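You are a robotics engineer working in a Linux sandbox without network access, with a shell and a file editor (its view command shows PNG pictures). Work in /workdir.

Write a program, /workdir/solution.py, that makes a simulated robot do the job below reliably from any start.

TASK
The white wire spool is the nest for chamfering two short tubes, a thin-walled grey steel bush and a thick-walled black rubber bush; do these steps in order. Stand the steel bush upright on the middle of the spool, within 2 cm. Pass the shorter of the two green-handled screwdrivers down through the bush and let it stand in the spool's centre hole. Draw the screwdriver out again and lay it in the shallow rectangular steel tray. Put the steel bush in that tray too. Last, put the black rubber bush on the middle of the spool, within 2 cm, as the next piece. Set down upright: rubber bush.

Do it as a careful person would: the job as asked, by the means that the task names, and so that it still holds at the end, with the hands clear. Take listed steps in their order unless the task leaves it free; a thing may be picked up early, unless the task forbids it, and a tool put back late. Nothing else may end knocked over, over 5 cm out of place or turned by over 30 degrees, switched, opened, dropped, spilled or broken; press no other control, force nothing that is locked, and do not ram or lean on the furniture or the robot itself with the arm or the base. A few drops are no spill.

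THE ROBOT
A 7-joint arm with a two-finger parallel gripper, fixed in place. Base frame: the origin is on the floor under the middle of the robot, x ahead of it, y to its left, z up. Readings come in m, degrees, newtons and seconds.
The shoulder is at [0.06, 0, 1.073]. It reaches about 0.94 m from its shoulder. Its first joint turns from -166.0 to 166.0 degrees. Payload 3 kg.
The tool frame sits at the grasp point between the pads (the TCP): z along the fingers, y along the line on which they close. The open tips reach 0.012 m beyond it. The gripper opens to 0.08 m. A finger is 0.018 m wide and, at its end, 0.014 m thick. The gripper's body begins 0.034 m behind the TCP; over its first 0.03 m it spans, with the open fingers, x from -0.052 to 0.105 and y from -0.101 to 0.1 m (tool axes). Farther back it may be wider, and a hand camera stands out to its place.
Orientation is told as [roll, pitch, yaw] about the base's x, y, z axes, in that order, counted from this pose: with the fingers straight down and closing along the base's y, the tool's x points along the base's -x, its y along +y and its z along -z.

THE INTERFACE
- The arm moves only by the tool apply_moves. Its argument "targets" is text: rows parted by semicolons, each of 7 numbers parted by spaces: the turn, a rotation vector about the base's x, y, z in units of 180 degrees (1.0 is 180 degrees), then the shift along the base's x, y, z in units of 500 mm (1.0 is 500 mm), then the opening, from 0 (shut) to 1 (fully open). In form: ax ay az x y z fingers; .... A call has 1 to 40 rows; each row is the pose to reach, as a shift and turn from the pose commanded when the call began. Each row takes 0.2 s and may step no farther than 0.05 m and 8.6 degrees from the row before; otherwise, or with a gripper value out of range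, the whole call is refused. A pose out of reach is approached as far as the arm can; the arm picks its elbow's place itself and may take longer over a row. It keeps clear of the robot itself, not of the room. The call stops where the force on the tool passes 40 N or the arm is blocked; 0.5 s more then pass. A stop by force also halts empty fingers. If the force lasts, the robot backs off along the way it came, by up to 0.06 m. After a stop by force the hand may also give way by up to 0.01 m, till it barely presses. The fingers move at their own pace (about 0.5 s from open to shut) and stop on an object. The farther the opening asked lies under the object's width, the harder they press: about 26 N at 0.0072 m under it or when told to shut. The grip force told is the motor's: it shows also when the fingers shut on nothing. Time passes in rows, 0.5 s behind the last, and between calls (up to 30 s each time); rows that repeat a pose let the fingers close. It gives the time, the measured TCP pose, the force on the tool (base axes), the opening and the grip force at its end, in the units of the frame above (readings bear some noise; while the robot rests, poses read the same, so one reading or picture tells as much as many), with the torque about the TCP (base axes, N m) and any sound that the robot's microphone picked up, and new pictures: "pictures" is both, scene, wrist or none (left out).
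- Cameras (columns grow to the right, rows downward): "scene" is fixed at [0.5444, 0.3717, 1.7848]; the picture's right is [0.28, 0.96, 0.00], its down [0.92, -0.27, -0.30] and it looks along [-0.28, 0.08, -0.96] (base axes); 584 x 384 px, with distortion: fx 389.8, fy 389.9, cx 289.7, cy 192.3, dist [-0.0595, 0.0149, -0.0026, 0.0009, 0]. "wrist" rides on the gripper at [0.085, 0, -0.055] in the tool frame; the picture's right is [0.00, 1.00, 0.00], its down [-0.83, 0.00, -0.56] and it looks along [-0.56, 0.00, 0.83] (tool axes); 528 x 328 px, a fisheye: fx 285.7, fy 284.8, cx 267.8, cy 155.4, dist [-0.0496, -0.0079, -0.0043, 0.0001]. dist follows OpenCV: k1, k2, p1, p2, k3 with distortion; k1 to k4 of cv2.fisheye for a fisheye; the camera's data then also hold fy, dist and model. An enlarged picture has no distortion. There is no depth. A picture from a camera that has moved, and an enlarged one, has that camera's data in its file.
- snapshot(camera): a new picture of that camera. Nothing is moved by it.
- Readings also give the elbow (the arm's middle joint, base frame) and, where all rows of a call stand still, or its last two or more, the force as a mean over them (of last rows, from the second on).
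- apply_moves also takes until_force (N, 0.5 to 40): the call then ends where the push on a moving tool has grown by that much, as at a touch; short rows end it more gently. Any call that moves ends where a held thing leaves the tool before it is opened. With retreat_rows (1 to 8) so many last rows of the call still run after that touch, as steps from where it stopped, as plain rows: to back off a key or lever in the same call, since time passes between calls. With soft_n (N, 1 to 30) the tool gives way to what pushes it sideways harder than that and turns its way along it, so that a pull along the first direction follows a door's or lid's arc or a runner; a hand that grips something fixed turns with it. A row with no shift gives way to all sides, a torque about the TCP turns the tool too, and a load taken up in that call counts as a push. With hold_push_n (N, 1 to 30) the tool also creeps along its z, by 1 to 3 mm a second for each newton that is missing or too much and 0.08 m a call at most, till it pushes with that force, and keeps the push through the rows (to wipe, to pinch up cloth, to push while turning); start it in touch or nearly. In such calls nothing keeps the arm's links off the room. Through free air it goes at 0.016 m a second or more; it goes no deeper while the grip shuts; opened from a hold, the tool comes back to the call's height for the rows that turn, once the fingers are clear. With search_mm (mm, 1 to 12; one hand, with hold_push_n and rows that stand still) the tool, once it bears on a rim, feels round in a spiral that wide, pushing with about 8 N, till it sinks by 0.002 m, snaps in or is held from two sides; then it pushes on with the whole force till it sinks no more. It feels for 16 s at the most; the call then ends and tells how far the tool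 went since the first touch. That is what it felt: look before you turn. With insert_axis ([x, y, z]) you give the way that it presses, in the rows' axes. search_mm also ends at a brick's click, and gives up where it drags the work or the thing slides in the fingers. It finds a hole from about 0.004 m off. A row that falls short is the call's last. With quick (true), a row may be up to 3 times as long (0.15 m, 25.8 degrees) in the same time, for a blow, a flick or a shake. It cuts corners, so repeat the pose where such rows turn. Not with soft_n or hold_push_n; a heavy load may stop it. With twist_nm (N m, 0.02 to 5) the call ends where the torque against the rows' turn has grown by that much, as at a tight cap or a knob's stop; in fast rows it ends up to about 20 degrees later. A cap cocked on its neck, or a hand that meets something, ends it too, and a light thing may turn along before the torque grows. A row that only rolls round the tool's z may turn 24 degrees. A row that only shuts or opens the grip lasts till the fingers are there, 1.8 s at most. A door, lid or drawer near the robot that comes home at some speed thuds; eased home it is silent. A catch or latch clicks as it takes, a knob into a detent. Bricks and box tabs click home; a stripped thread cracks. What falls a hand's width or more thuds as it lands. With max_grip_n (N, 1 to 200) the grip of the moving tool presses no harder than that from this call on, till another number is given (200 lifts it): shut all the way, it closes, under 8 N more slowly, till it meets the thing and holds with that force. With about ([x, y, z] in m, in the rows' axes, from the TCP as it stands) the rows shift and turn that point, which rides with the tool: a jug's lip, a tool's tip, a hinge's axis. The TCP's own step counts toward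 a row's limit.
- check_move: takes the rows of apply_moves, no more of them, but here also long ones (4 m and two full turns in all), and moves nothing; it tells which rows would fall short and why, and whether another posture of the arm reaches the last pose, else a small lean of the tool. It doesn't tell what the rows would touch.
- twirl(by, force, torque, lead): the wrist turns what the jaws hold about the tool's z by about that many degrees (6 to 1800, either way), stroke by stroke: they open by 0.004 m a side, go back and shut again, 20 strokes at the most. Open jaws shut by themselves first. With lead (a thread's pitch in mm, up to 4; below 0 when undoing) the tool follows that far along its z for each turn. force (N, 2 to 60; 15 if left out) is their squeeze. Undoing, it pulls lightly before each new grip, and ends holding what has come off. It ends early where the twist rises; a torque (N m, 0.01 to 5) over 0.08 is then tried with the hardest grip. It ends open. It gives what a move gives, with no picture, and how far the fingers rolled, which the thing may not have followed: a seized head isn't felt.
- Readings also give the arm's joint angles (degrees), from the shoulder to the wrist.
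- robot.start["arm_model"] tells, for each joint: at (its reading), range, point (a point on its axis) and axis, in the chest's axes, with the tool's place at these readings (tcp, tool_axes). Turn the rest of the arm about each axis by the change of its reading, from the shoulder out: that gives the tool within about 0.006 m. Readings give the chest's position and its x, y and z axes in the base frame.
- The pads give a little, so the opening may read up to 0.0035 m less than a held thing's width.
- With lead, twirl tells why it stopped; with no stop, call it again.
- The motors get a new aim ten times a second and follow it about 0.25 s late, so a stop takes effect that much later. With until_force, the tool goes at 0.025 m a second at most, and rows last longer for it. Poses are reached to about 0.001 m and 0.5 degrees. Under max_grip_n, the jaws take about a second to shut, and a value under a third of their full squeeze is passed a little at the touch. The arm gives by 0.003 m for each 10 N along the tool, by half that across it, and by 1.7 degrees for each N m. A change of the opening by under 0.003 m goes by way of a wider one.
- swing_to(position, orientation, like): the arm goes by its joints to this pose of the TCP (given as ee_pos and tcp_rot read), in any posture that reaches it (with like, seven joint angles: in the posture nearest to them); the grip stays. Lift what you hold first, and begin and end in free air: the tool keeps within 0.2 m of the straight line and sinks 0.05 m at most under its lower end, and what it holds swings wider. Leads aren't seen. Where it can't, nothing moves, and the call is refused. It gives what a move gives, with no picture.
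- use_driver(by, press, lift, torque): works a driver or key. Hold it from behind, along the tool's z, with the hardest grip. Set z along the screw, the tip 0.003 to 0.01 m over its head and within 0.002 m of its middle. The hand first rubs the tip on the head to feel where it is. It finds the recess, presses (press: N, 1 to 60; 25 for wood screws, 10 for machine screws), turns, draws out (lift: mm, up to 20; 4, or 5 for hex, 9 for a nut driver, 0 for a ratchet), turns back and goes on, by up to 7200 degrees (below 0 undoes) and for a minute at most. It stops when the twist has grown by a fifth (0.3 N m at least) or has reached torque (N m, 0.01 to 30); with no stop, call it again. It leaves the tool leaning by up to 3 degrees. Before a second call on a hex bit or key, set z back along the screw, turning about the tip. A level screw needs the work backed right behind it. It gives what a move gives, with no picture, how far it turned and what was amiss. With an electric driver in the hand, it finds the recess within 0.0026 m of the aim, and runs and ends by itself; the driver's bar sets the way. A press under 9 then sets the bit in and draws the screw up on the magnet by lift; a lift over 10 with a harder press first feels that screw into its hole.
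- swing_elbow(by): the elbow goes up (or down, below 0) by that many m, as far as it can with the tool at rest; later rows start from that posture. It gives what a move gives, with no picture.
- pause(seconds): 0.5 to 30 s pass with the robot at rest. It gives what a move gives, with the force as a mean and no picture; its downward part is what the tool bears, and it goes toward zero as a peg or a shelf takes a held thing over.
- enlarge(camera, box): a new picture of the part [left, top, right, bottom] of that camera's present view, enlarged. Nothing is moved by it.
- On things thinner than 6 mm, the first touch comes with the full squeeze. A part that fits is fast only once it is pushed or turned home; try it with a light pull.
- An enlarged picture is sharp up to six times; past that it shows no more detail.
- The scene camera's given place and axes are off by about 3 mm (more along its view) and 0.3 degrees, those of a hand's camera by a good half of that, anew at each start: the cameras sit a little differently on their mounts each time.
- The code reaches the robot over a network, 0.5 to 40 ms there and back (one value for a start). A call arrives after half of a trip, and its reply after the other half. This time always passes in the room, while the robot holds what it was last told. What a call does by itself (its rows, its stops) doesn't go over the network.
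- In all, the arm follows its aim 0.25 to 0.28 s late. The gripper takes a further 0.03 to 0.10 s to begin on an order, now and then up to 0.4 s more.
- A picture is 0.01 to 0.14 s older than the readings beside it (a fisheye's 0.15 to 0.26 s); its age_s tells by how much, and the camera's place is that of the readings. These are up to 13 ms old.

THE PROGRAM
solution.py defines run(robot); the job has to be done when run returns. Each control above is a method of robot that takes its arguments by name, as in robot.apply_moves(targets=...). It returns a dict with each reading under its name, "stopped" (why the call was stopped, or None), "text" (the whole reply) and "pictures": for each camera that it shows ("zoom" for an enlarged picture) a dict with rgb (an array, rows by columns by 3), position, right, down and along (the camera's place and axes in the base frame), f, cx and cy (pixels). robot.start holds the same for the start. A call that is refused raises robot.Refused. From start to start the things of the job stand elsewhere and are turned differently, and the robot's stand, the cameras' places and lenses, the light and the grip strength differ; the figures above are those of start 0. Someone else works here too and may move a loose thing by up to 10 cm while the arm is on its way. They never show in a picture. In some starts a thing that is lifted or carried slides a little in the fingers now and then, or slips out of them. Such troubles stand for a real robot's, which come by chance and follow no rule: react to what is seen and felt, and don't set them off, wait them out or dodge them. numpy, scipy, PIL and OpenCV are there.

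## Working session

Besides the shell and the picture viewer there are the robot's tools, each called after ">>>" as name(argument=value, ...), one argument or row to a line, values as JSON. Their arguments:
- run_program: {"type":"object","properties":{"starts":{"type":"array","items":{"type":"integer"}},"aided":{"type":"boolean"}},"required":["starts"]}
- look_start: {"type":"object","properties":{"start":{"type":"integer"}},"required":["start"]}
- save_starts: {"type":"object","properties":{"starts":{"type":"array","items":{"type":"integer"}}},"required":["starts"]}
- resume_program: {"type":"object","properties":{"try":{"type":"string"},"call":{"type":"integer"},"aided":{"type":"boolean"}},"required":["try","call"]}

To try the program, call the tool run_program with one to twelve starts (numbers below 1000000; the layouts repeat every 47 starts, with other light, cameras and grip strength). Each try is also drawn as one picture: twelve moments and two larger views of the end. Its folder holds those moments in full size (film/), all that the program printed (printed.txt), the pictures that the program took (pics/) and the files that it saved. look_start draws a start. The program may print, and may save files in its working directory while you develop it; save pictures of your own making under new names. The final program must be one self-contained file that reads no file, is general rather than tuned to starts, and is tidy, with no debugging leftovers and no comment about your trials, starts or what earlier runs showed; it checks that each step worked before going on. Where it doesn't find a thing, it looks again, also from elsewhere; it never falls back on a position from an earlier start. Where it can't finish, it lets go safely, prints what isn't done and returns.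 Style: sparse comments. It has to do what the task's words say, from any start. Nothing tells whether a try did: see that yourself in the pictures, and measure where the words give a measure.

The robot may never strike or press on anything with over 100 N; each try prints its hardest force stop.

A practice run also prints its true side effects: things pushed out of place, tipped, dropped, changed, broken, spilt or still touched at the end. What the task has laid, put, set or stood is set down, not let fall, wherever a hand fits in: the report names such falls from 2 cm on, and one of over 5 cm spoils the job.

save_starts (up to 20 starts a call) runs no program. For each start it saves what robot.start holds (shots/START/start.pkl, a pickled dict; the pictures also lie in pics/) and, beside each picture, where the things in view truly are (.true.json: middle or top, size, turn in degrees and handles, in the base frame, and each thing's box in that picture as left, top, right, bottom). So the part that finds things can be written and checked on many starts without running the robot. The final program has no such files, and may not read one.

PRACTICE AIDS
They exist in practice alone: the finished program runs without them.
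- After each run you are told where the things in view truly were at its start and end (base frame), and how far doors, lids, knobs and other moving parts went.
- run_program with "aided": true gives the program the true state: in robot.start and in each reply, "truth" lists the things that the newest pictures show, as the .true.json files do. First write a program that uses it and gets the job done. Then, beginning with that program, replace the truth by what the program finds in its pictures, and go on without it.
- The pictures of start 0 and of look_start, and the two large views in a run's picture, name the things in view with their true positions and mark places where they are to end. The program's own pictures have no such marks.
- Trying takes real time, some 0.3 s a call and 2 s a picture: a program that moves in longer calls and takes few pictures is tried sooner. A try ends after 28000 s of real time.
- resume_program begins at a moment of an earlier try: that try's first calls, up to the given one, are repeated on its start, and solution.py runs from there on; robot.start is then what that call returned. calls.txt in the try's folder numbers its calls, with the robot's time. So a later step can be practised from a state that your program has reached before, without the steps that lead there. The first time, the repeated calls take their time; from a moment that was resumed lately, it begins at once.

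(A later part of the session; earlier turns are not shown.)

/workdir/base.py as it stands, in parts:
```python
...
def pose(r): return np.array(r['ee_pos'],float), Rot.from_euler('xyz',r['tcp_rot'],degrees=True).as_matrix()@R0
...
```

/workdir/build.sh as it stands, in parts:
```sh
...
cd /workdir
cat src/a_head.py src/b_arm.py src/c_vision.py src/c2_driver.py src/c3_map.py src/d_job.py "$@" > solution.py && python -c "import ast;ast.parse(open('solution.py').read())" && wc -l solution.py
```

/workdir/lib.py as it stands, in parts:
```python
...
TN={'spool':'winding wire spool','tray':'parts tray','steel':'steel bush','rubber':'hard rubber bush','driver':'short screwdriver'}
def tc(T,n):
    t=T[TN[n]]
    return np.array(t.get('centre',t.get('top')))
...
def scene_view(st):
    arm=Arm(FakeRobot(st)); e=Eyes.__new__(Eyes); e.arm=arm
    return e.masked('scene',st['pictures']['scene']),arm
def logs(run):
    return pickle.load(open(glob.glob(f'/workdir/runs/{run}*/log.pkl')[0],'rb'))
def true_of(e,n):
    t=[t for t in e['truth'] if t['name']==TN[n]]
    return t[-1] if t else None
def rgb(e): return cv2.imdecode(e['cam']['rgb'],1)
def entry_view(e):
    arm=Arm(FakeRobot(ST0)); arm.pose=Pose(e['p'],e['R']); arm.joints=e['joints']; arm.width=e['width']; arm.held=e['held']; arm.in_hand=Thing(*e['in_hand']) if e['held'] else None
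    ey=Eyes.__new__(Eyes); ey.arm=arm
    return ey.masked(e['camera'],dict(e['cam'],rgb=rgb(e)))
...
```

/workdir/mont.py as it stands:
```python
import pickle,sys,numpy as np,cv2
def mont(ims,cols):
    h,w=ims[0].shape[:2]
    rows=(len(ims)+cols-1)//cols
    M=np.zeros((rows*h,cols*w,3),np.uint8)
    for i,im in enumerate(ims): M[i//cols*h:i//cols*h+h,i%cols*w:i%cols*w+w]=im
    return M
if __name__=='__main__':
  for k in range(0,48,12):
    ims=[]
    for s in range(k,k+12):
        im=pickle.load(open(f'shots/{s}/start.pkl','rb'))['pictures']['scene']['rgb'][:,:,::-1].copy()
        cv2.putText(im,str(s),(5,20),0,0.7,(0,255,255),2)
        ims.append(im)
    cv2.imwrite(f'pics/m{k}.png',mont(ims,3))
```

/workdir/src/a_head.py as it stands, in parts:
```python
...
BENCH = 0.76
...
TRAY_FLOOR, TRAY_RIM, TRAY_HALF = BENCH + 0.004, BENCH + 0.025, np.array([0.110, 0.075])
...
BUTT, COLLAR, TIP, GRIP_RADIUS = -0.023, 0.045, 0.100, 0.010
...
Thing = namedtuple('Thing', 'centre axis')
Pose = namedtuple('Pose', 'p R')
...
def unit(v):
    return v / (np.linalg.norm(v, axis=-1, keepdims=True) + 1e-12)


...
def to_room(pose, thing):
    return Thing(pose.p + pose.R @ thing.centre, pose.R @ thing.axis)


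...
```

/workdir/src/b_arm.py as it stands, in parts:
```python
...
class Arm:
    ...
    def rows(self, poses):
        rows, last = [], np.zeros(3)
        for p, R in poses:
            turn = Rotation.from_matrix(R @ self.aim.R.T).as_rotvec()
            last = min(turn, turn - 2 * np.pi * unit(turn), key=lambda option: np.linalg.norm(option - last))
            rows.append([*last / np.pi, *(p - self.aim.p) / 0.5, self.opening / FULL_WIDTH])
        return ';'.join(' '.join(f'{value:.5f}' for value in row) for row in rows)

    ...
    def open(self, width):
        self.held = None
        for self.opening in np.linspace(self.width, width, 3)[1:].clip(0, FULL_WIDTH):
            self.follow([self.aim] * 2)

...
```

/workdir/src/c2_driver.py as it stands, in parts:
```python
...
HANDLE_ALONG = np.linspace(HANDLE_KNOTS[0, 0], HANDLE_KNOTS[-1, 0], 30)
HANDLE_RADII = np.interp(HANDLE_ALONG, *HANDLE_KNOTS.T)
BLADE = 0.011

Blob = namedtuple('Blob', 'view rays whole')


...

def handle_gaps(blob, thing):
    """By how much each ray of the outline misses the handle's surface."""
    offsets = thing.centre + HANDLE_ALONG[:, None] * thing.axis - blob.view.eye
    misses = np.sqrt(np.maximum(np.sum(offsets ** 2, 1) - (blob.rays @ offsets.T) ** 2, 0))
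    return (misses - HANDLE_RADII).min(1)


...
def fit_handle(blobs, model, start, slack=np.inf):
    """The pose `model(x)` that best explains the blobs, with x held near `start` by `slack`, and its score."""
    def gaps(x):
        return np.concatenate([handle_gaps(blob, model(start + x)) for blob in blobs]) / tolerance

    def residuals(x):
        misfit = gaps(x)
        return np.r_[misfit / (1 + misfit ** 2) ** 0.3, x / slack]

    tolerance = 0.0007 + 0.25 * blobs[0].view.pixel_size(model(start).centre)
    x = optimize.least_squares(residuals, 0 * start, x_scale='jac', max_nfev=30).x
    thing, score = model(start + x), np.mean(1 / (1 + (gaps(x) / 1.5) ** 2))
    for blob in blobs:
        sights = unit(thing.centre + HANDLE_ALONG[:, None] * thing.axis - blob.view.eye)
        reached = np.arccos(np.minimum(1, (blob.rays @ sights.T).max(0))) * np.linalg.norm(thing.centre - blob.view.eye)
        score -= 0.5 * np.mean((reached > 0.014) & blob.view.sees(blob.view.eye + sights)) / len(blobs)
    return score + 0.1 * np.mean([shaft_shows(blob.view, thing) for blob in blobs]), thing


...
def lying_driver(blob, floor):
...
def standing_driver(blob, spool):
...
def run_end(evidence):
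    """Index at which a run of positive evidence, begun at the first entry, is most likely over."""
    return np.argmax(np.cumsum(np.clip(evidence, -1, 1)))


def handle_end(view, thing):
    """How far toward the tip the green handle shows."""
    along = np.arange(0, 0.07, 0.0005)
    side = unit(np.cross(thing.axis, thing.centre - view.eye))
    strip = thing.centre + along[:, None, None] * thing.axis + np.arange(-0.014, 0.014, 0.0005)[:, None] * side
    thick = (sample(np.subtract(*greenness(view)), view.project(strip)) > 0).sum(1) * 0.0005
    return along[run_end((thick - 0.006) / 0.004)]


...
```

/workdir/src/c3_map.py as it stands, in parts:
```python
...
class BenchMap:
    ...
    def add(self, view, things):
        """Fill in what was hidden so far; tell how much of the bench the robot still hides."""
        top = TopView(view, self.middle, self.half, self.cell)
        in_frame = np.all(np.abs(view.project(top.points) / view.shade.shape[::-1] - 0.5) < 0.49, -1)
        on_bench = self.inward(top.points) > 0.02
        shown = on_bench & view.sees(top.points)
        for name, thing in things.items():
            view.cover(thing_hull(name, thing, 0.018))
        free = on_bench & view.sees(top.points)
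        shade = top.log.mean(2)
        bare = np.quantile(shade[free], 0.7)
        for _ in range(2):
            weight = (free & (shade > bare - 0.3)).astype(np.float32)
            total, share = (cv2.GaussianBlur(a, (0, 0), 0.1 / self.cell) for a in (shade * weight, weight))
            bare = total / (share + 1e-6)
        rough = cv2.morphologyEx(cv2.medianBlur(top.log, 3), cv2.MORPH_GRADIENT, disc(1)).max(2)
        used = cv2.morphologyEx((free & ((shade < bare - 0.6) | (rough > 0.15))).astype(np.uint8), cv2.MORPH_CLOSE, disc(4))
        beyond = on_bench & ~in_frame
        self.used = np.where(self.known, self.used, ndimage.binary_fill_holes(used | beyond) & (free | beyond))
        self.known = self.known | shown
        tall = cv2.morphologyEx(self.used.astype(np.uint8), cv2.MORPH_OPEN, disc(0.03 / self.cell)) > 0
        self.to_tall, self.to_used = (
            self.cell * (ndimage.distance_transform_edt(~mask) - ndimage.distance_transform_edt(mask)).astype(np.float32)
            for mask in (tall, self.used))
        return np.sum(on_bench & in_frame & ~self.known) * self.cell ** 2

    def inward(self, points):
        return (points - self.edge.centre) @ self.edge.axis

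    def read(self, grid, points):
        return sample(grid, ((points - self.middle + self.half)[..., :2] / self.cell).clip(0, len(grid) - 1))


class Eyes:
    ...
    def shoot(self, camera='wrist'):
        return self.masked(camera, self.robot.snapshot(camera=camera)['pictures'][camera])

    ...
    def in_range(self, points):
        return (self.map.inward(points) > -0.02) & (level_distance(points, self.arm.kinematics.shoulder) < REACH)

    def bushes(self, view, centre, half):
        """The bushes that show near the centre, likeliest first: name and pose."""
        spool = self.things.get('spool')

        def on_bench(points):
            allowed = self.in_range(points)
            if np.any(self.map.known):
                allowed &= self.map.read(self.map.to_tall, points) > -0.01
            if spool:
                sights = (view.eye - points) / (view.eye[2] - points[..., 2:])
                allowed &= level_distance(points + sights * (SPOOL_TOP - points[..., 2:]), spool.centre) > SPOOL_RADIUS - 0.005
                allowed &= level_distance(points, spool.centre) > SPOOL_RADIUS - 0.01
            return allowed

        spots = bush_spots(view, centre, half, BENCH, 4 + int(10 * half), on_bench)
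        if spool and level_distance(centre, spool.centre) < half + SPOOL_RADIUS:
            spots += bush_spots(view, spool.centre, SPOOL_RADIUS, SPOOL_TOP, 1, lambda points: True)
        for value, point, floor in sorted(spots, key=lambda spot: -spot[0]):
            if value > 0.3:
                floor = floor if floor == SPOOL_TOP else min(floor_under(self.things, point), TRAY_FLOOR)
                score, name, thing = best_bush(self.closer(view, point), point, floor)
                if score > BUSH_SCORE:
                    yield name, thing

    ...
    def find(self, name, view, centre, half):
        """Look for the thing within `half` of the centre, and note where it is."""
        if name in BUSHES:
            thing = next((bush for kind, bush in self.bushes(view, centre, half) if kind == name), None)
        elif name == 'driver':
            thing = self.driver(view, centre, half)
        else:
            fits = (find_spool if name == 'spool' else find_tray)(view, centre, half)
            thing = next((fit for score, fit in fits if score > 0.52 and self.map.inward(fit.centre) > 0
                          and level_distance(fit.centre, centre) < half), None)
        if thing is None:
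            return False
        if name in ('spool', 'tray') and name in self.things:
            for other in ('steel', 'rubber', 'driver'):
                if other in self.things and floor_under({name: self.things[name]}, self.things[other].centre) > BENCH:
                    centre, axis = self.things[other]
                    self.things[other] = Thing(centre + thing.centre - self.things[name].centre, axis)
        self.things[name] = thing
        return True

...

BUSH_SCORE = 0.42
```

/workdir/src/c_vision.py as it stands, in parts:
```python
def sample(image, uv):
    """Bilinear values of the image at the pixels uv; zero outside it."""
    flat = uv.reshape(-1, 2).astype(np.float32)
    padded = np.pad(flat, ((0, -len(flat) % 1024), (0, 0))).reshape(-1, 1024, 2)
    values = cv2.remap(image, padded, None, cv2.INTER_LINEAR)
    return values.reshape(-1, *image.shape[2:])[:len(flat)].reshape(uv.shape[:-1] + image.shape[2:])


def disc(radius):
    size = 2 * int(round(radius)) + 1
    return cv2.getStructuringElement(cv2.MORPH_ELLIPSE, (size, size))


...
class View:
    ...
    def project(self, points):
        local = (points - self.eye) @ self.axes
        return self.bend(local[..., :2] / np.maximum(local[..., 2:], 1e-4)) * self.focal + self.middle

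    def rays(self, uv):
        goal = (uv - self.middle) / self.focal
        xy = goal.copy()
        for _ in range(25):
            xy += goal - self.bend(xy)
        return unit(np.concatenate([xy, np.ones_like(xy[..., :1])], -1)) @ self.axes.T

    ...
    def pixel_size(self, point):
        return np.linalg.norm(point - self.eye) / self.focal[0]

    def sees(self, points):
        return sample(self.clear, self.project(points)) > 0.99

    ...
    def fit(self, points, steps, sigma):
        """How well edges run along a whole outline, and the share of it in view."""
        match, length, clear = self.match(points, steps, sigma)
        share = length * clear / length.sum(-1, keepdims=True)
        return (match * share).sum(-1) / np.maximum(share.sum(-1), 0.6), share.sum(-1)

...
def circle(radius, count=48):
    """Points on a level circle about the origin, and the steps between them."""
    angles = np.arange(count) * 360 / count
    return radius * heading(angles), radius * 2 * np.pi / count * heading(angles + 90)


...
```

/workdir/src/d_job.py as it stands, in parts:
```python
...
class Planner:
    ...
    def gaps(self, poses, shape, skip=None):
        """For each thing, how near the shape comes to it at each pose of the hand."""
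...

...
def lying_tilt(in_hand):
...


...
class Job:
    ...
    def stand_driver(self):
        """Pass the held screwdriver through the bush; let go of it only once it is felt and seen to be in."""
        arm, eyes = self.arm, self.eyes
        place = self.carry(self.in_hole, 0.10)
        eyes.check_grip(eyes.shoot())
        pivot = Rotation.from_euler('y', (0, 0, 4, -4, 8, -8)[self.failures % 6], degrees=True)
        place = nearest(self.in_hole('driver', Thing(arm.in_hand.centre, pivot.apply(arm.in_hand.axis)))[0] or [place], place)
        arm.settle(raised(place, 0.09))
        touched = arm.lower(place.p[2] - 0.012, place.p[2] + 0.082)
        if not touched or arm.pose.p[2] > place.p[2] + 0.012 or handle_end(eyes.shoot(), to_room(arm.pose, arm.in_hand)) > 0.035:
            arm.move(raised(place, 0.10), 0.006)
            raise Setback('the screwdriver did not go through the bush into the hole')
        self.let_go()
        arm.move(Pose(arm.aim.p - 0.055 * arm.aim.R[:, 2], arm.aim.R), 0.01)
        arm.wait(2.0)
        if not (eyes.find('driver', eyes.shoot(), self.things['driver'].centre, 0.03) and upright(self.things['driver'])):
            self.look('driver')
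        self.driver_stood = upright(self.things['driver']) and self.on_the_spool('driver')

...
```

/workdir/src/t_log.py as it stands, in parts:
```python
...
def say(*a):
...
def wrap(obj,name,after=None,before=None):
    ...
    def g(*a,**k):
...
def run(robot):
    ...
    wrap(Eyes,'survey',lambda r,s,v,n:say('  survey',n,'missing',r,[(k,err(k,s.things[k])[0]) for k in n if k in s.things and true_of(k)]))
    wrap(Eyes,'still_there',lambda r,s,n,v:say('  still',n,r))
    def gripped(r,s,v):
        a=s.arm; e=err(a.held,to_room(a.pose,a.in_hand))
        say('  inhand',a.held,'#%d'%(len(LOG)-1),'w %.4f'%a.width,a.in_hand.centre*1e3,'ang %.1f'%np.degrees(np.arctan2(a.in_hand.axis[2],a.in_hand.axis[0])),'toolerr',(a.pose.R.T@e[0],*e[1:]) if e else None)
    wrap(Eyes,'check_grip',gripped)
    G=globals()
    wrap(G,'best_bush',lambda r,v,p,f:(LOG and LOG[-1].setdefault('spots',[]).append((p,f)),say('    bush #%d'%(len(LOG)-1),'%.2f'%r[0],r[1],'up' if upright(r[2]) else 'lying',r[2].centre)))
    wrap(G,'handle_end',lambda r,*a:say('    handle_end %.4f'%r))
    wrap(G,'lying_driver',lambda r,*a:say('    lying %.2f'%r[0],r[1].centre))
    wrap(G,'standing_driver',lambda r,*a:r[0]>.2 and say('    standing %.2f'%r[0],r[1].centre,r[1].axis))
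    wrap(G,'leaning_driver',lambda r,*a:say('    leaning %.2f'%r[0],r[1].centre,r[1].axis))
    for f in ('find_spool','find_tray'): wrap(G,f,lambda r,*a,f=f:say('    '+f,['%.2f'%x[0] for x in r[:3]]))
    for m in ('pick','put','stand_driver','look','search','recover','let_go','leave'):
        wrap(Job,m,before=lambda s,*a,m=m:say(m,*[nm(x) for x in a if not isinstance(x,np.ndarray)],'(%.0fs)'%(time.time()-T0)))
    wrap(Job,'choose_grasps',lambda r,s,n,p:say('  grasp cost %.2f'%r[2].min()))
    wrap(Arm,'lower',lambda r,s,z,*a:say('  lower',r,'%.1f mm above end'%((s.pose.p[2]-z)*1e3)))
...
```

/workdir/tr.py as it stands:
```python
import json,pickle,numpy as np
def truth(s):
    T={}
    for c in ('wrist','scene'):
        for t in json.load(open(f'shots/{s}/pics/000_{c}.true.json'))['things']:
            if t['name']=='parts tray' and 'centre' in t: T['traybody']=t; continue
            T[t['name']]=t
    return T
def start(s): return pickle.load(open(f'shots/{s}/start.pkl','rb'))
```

View /workdir/pics/a.png

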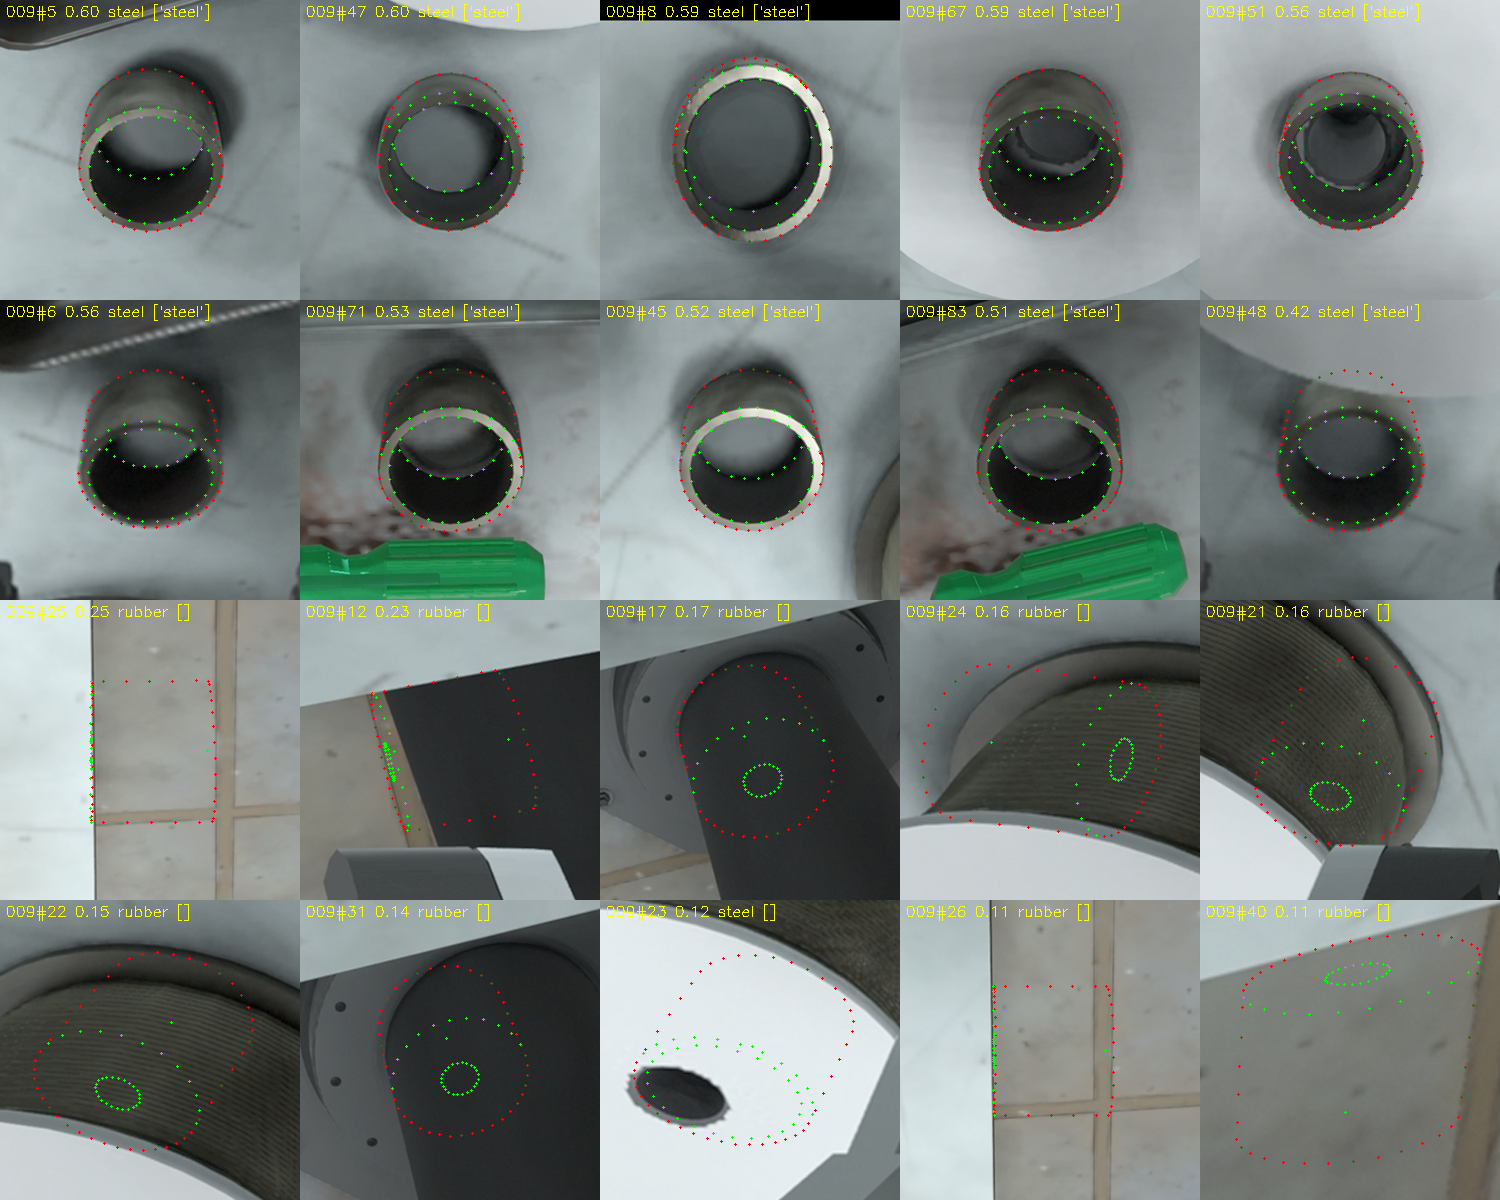

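```bash
cd /workdir && cat > t8.py <<'E'
from lib import *
L=logs('009')
ims=[]
for i in (54,55,56,57,60,62,63,64,80):
    e=L[i]; im=rgb(e)[:,:,::-1].copy(); cv2.putText(im,str(i),(5,16),0,.5,(0,255,255),1); ims.append(im)
cv2.imwrite('pics/a.png',mont(ims,3))
E
python t8.py
```

```text
(no output)
```

View /workdir/pics/a.png

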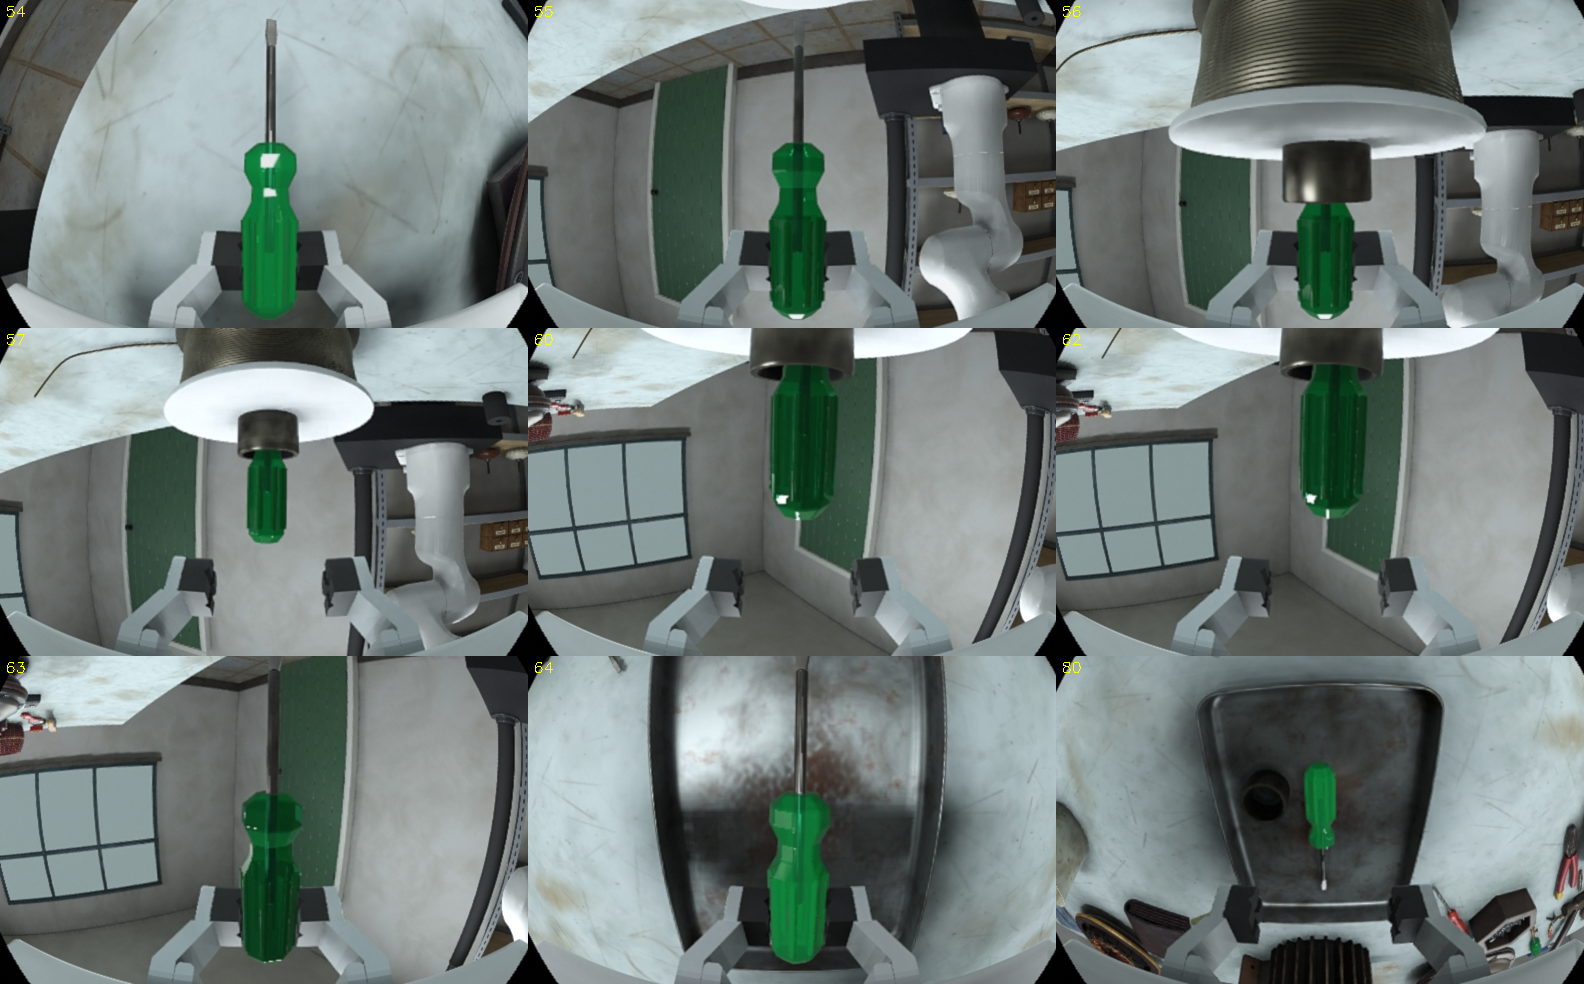

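```bash
cd /workdir && python - <<'E'
s=open('src/c2_driver.py').read()
a=s.index("Blob = namedtuple"); b=s.index("def handle_gaps")
s=s[:a]+'''Blob = namedtuple('Blob', 'view rays')


def greenness(view):
    smooth = cv2.GaussianBlur(view.rgb, (0, 0), 0.6)
    return smooth @ np.float32([-0.7, 1, -0.3]) / (smooth[..., 1] + 6)


def green_blobs(view, point):
    """Vividly green patches about as far away as the point, each as the rays through its outline."""
    green, size = greenness(view), view.pixel_size(point)
    level = np.maximum(0.22, 0.5 * cv2.dilate(cv2.GaussianBlur(green, (0, 0), 1.2), disc(18)))
    green, level = (cv2.resize(image, None, fx=2, fy=2) for image in (green, level))
    mask = cv2.morphologyEx((green > level).astype(np.uint8), cv2.MORPH_CLOSE, disc(min(14, 2 + 0.008 / size)))
    labels, _ = ndimage.label(mask)
    clear, vivid = cv2.erode(view.clear, disc(1)), green > 0.4
    blobs = []
    for label in np.unique(labels[vivid & (mask > 0)]):
        patch = labels == label
        outline = cv2.findContours(patch.astype(np.uint8), cv2.RETR_EXTERNAL, cv2.CHAIN_APPROX_NONE)[0][0]
        uv = outline[::len(outline) // 120 + 1, 0] / 2 - 0.25
        seen = sample(clear, uv) > 0.99
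        if seen.sum() > 30 and len(outline) * size > 0.08 and vivid[patch].mean() > 0.1:
            blobs.append(Blob(view, view.rays(uv[seen])))
    return blobs


'''+s[b:]
s=s.replace('''    tolerance = 0.0007 + 0.25 * blobs[0].view.pixel_size(model(start).centre)
    x = optimize.least_squares(residuals, 0 * start, x_scale='jac', max_nfev=30).x
    thing, score = model(start + x), np.mean(1 / (1 + (gaps(x) / 1.5) ** 2))
''','''    tolerance = 0.0007 + 0.25 * blobs[0].view.pixel_size(model(start).centre)
    x = optimize.least_squares(residuals, 0 * start, x_scale='jac', max_nfev=30).x
    misfit = gaps(x) - np.clip(np.median(gaps(x)), -0.7, 0.9)
    thing, score = model(start + x), np.mean(1 / (1 + (misfit / 1.5) ** 2))
''')
a=s.index("def handle_end")
s=s[:a]+'''def driver_strip(view, thing):
    """Pixels of a strip laid along the screwdriver, and how wide the green handle shows in each of its rows."""
    side = unit(np.cross(thing.axis, thing.centre - view.eye))
    uv = view.project(thing.centre + STRIP_ALONG[:, None, None] * thing.axis + STRIP_ACROSS[:, None] * side)
    green = sample(greenness(view), uv)
    return uv, STRIP_STEP * (green > max(0.28, 0.55 * np.quantile(green, 0.95))).sum(1)


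def handle_ends(widths):
    """The rows of the strip at which the handle begins and ends."""
    middle = np.argmax(ndimage.uniform_filter1d(widths, 80))
    evidence = (widths - 0.006) / 0.004
    return middle - run_end(evidence[middle::-1]), middle + run_end(evidence[middle:])


def handle_is_sunk(view, thing):
    """Whether the front of the handle is hidden, as it is inside the bush."""
    return STRIP_ALONG[handle_ends(driver_strip(view, thing)[1])[1]] < COLLAR - 0.01


def shaft_end(view, uv):
    """The row of the strip up to which something thin differs from what lies on both sides of it."""
    shade = ndimage.uniform_filter(sample(view.shade, uv), 3)
    left, right = (shade - np.roll(shade, shift, 1) for shift in (14, -14))
    stands_out = np.where(left * right > 0, np.minimum(np.abs(left), np.abs(right)), 0)
    column = np.argmax(ndimage.uniform_filter1d(stands_out[40:110].mean(0), 7) * (np.abs(STRIP_ACROSS) < 0.005))
    return run_end(stands_out[:, max(0, column - 4):column + 5].max(1) / 0.12 - 1)


def held_driver(view, pose, in_hand):
    """The screwdriver's pose in the tool frame, from where its butt, collar and tip show."""
    uv, widths = driver_strip(view, to_room(pose, in_hand))
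    if widths.sum() * STRIP_STEP < 0.0004:
        return in_hand
    framed = view.frames(uv[:, len(STRIP_ACROSS) // 2], 3)
    butt, collar = handle_ends(widths)
    marks = [(row, station) for row, station in ((butt, BUTT + 0.0005), (collar, COLLAR)) if framed[row]]
    choices = [[]]
    if collar + 130 < len(uv):
        end = collar + 10 + shaft_end(view, uv[collar + 10:])
        if collar + 70 < end < len(uv) - 8 and framed[end]:
            choices += [[(end, TIP - 0.0005)], [(end, TIP - BLADE)]]
    eye = pose.R.T @ (view.eye - pose.p)
    sights = unit(in_hand.centre + STRIP_ALONG[:, None] * in_hand.axis - eye)

    def model(x):
        turn = Rotation.from_euler('y', x[2])
        return Thing(turn.apply(in_hand.centre) + [x[0], 0, x[1]], turn.apply(in_hand.axis))

    def residuals(x, marks):
        centre, axis = model(x)
        misses = [np.cross(sights[row], centre + station * axis - eye)[1] for row, station in marks]
        return np.r_[np.array(misses) / 0.0006, x / [0.004, 0.004, 0.12]]

    fits = [optimize.least_squares(residuals, np.zeros(3), args=(marks + more,), x_scale=[1, 1, 20]) for more in choices]
    return model(fits[np.argmin([fit.cost + doubt for fit, doubt in zip(fits, (6.0, 0.0, 1.0))])].x)
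'''
s=s.replace("BLADE = 0.011\n","BLADE = 0.011\nSTRIP_STEP = 0.0003\nSTRIP_ALONG, STRIP_ACROSS = np.arange(-0.05, 0.135, STRIP_STEP), np.arange(-0.015, 0.015, STRIP_STEP)\n")
open('src/c2_driver.py','w').write(s)
s=open('src/c_vision.py').read()
s=s.replace('''    def sees(self, points):''','''    def frames(self, uv, margin):
        return np.all((uv > margin) & (uv < np.array(self.shade.shape[::-1]) - 1 - margin), -1)

    def sees(self, points):''')
open('src/c_vision.py','w').write(s)
s=open('src/c3_map.py').read()
s=s.replace("in_frame = np.all(np.abs(view.project(top.points) / view.shade.shape[::-1] - 0.5) < 0.49, -1)","in_frame = view.frames(view.project(top.points), 4)")
s=s.replace("\n\nBUSH_SCORE = 0.42\n","").replace("score > BUSH_SCORE","score > 0.33")
s=s.replace('''            thing = next((fit for score, fit in fits if score > 0.52 and self.map.inward(fit.centre) > 0
''','''            least = 0.25 if name == 'spool' and view.camera == 'wrist' else 0.52
            thing = next((fit for score, fit in fits if score > least and self.map.inward(fit.centre) > 0
''')
s=s.replace("(self.map.inward(points) > -0.02)","(self.map.inward(points) > -0.008)")
open('src/c3_map.py','w').write(s)
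s=open('src/d_job.py').read()
s=s.replace("or handle_end(eyes.shoot(), to_room(arm.pose, arm.in_hand)) > 0.035:","or not handle_is_sunk(eyes.shoot(), to_room(arm.pose, arm.in_hand)):")
open('src/d_job.py','w').write(s)
s=open('src/t_log.py').read()
s=s.replace("wrap(G,'handle_end',lambda r,*a:say('    handle_end %.4f'%r))","wrap(G,'handle_ends',lambda r,*a:say('    handle_ends',STRIP_ALONG[list(r)]*1e3))")
open('src/t_log.py','w').write(s)
E
cat > t8.py <<'E'
from lib import *
L=logs('009')
for i in (54,55,56,63,64):
    e=L[i]; v=entry_view(e); ih=Thing(*e['in_hand']); ih=Thing(ih.centre*[1,0,1],unit(ih.axis*[1,0,1])); P=Pose(e['p'],e['R'])
    uv,w=driver_strip(v,to_room(P,ih)); b,c=handle_ends(w)
    print(i,STRIP_ALONG[[b,c,c+10+shaft_end(v,uv[c+10:])]]*1e3,handle_is_sunk(v,to_room(P,ih)))
    for d in (0,6,-6):
      for sl in (0,0.005):
        r=Rotation.from_euler('y',d,degrees=True); g=Thing(r.apply(ih.centre)+sl*ih.axis,r.apply(ih.axis))
        h=held_driver(v,P,g); print('   ',d,sl,h.centre*1e3,'%.1f'%lying_tilt(h),'tip',(h.centre+TIP*h.axis-ih.centre-TIP*ih.axis)*1e3)
for i in (52,53,57,59,60,61,62,65,80,81):
    e=L[i]; v=entry_view(e); th={k:Thing(*x) for k,x in e['things'].items()}
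    for bl in green_blobs(v,th['driver'].centre):
        s1,t1=lying_driver(bl,TRAY_FLOOR if i>64 else BENCH); s2,t2=standing_driver(bl,th['spool'])
        t=t1 if s1>s2 else t2
        print(i,'%.2f %.2f'%(s1,s2),(t.centre+.0385*t.axis-true_of(e,'driver')['centre'])*1e3,t.axis)
out=[]
for s in range(60):
    st=start(s); v,arm=scene_view(st); T=truth(s)
    if TN['driver'] not in T: continue
    c=tc(T,'driver'); g=greenness(v); u=v.project(c).astype(int)
    fits=[lying_driver(b,BENCH) for b in green_blobs(v,c)]
    er=[(round(sc,2),round(np.linalg.norm(t.centre+.0385*t.axis-c)*1e3)) for sc,t in fits if sc>.15]
    print(s,'%.2f'%g[u[1]-22:u[1]+22,u[0]-22:u[0]+22].max(),'bg %.2f'%np.median(g[u[1]-22:u[1]+22,u[0]-22:u[0]+22]),[(float(a),b) for a,b in er],end=' | ')
E
python t8.py
```

```text
54 [-23.3  44.8  98.8] False
    0 0 [-4.002  0.     4.718] 40.8 tip [-0.625  0.     0.363]
    0 0.005 [-3.89   0.     4.633] 41.0 tip [-0.761  0.     0.565]
    6 0 [-4.097  0.     4.641] 40.9 tip [-0.787  0.     0.363]
    6 0.005 [-4.311  0.     4.865] 40.5 tip [-0.597  0.     0.118]
    -6 0 [-4.115  0.     4.749] 40.8 tip [-0.763  0.     0.423]
    -6 0.005 [-3.862  0.     4.661] 41.1 tip [-0.815  0.     0.686]
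55 [-21.2  44.8  85.6] False
    0 0 [-5.429  0.     7.639] 42.9 tip [-4.552  0.     6.074]
    0 0.005 [-5.265  0.     7.546] 43.3 tip [-4.807  0.     6.427]
    6 0 [-5.666  0.     7.631] 42.5 tip [-4.259  0.     5.492]
    6 0.005 [-5.351  0.     7.807] 43.0 tip [-4.584  0.     6.36 ]
    -6 0 [-5.161  0.     7.743] 43.5 tip [-4.91   0.     6.844]
    -6 0.005 [-2.742  0.     8.172] 54.1 tip [-16.391   0.     19.453]
56 [-21.2  22.9  42.4] True
    0 0 [-12.682   0.     -0.962] 2.6 tip [ 14.886   0.    -66.035]
    0 0.005 [-8.772  0.    -3.524] 0.6 tip [ 18.898   0.    -72.211]
    6 0 [-11.99    0.     -1.705] 2.3 tip [ 15.602   0.    -67.312]
    6 0.005 [-8.301  0.    -3.785] 0.4 tip [ 19.372   0.    -72.702]
    -6 0 [-13.586   0.     -0.531] 3.3 tip [ 13.922   0.    -64.435]
    -6 0.005 [-9.428  0.    -3.105] 1.3 tip [ 18.223   0.    -70.582]
63 [-23.   45.4  80.2] False
    0 0 [-5.685  0.    10.384] 32.3 tip [-12.533   0.     23.512]
    0 0.005 [-5.599  0.    10.333] 32.6 tip [-12.793   0.     24.004]
    6 0 [-6.14   0.    10.622] 32.4 tip [-13.093   0.     23.917]
    6 0.005 [-5.844  0.    10.477] 32.6 tip [-13.014   0.     24.11 ]
    -6 0 [-5.619  0.    10.329] 32.4 tip [-12.608   0.     23.68 ]
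    -6 0.005 [-5.238  0.    10.297] 33.0 tip [-12.74    0.     24.447]
64 [-24.2  45.1  89.5] False
    0 0 [-2.249  0.     5.181] 21.8 tip [-0.821  0.     2.099]
    0 0.005 [-1.757  0.     4.604] 20.9 tip [0.229 0.    0.098]
    6 0 [-1.323  0.     3.917] 19.3 tip [ 1.681  0.    -3.37 ]
    6 0.005 [-0.651  0.     3.3  ] 18.4 tip [ 2.814  0.    -5.338]
    -6 0 [-3.339  0.     6.397] 25.0 tip [-4.084  0.     8.337]
    -6 0.005 [-2.816  0.     6.067] 24.6 tip [-3.277  0.     7.393]
52 1.01 0.00 [0.303 0.582 0.   ] [-0.433  0.902  0.   ]
53 1.00 0.00 [0.348 0.882 0.   ] [-0.428  0.904  0.   ]
57 0.48 0.85 [ 0.162  1.026 -0.018] [ 0.118 -0.054 -0.992]
59 0.42 0.84 [0.338 0.582 0.407] [ 0.048 -0.027 -0.998]
60 0.76 0.35 [ 18.491 -33.964 -51.   ] [ 0.656 -0.754  0.   ]
61 0.46 0.85 [1.674 0.867 0.396] [ 0.052 -0.026 -0.998]
62 0.73 0.36 [ 182.36  -236.937  -51.   ] [-0.634 -0.774  0.   ]
65 0.99 0.00 [0.463 0.669 0.   ] [1.    0.022 0.   ]
80 0.97 0.00 [0.454 1.251 0.   ] [1.    0.024 0.   ]
81 0.95 -0.49 [0.45  0.217 0.   ] [1.   0.02 0.  ]
0 0.73 bg 0.01 [(0.99, 6), (0.71, 660)] | 1 0.64 bg 0.04 [(1.01, 2)] | 2 0.69 bg 0.04 [(1.0, 5)] | 3 0.59 bg 0.06 [(0.68, 668), (0.91, 3)] | 4 0.64 bg 0.02 [(0.94, 11)] | 5 0.69 bg 0.02 [(1.0, 10), (0.54, 648)] | 6 0.66 bg 0.04 [(0.94, 7)] | 7 0.66 bg 0.04 [(0.95, 4), (0.49, 750)] | 8 0.78 bg 0.06 [(1.02, 4)] | 9 0.74 bg 0.03 [(1.01, 4)] | 10 0.72 bg 0.02 [(1.02, 3)] | 11 0.73 bg 0.02 [(1.02, 8)] | 12 0.72 bg 0.04 [(1.0, 6)] | 13 0.75 bg 0.02 [(0.52, 675), (1.01, 5)] | 14 0.74 bg 0.03 [(1.01, 3)] | 15 0.74 bg 0.04 [(0.97, 6)] | 16 0.66 bg 0.04 [(1.0, 3)] | 17 0.71 bg 0.02 [(0.97, 8)] | 18 0.76 bg 0.04 [(1.01, 6)] | 19 0.74 bg 0.06 [(1.02, 4)] | 20 0.72 bg 0.06 [(1.02, 2)] | 21 0.71 bg 0.06 [(0.98, 5)] | 22 0.73 bg 0.02 [(1.02, 10)] | 23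 0.71 bg 0.03 [(0.99, 2)] | 24 0.73 bg 0.03 [(0.95, 11), (0.5, 633)] | 25 0.74 bg 0.06 [(1.03, 4)] | 26 0.66 bg 0.04 [(0.97, 9)] | 27 0.77 bg -0.00 [(1.02, 4)] | 28 0.68 bg 0.03 [(1.01, 8)] | 29 0.71 bg 0.06 [(0.97, 13), (0.51, 588)] | 30 0.72 bg 0.05 [(1.02, 7)] | 31 0.68 bg 0.03 [(0.81, 653)] | 32 0.72 bg 0.04 [(1.01, 7)] | 33 0.73 bg 0.03 [(0.95, 11), (0.48, 640)] | 34 0.70 bg 0.03 [(1.02, 3)] | 35 0.70 bg -0.00 [(1.02, 5)] | 36 0.74 bg 0.04 [(0.99, 13)] | 37 0.70 bg -0.03 [(1.0, 9), (0.49, 539)] | 38 0.72 bg 0.05 [(0.96, 2)] | 39 0.75 bg 0.04 [(0.49, 622), (0.92, 3)] | 40 0.67 bg 0.02 [(0.94, 5), (0.76, 662)] | 41 0.68 bg 0.05 [(0.74, 0)] | 42 0.72 bg 0.03 [(1.01, 1)] | 43 0.70 bg 0.02 [(0.98, 6)] | 44 0.78 bg 0.01 [(1.02, 9)] | 45 0.67 bg 0.02 [(0.99, 6), (0.6, 592)] | 46 0.73 bg 0.06 [(1.0, 2)] | 47 0.71 bg 0.03 [(1.01, 7), (0.58, 658)] | 48 0.68 bg 0.01 [(1.03, 7)] | 49 0.74 bg 0.05 [(0.98, 2)] | 50 0.71 bg 0.06 [(1.02, 6)] | 51 0.68 bg 0.05 [(0.96, 6), (0.44, 619)] | 52 0.77 bg 0.04 [(1.01, 5), (0.47, 657)] | 53 0.74 bg 0.06 [(1.01, 1)] | 54 0.72 bg 0.02 [(1.02, 8)] | 55 0.71 bg 0.05 [(0.95, 3), (0.7, 681)] | 56 0.70 bg 0.03 [(1.03, 6)] | 57 0.68 bg 0.04 [(0.81, 6)] | 58 0.70 bg 0.06 [(1.01, 4)] | 59 0.71 bg 0.03 [(0.98, 0)] | 
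```

```bash
cd /workdir && cat > t9.py <<'E'
from lib import *
L=logs('009'); ims=[]
for i in (55,60,63):
    e=L[i]; v=entry_view(e); th={k:Thing(*x) for k,x in e['things'].items()}
    g=greenness(v); ims.append(cv2.cvtColor((g.clip(0,1)*255).astype(np.uint8),cv2.COLOR_GRAY2BGR))
    im=rgb(e)[:,:,::-1].copy()
    for bl in green_blobs(v,th['driver'].centre):
        for q in v.project(v.eye+bl.rays): cv2.circle(im,tuple(np.round(q).astype(int).tolist()),1,(0,0,255),-1)
        s2,t2=standing_driver(bl,th['spool'])
        for q in v.project(t2.centre+HANDLE_ALONG[:,None]*t2.axis): cv2.circle(im,tuple(np.round(q).astype(int).tolist()),1,(255,0,255),-1)
    ims.append(im)
    print([ '%.2f'%x for x in g[110,230:350:4]])
cv2.imwrite('pics/a.png',mont(ims,2))
E
python t9.py
```

```text
['0.03', '0.02', '0.02', '0.02', '0.03', '0.02', '0.02', '0.02', '0.02', '0.04', '0.06', '0.04', '0.02', '0.03', '0.02', '0.03', '0.03', '0.03', '0.03', '0.02', '0.03', '0.02', '0.03', '0.02', '0.03', '0.03', '0.03', '0.02', '0.02', '0.02']
['0.03', '0.03', '0.03', '0.31', '0.54', '0.75', '0.70', '0.71', '0.70', '0.56', '0.72', '0.70', '0.71', '0.70', '0.73', '0.72', '0.69', '0.62', '0.59', '0.63', '0.28', '0.26', '0.27', '0.26', '0.27', '0.27', '0.26', '0.27', '0.26', '0.10']
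['0.03', '0.03', '0.03', '0.03', '0.03', '0.03', '0.02', '0.03', '0.02', '0.03', '0.03', '0.02', '0.13', '0.25', '0.26', '0.27', '0.27', '0.26', '0.27', '0.24', '0.27', '0.26', '0.26', '0.26', '0.26', '0.26', '0.26', '0.27', '0.26', '0.05']
```

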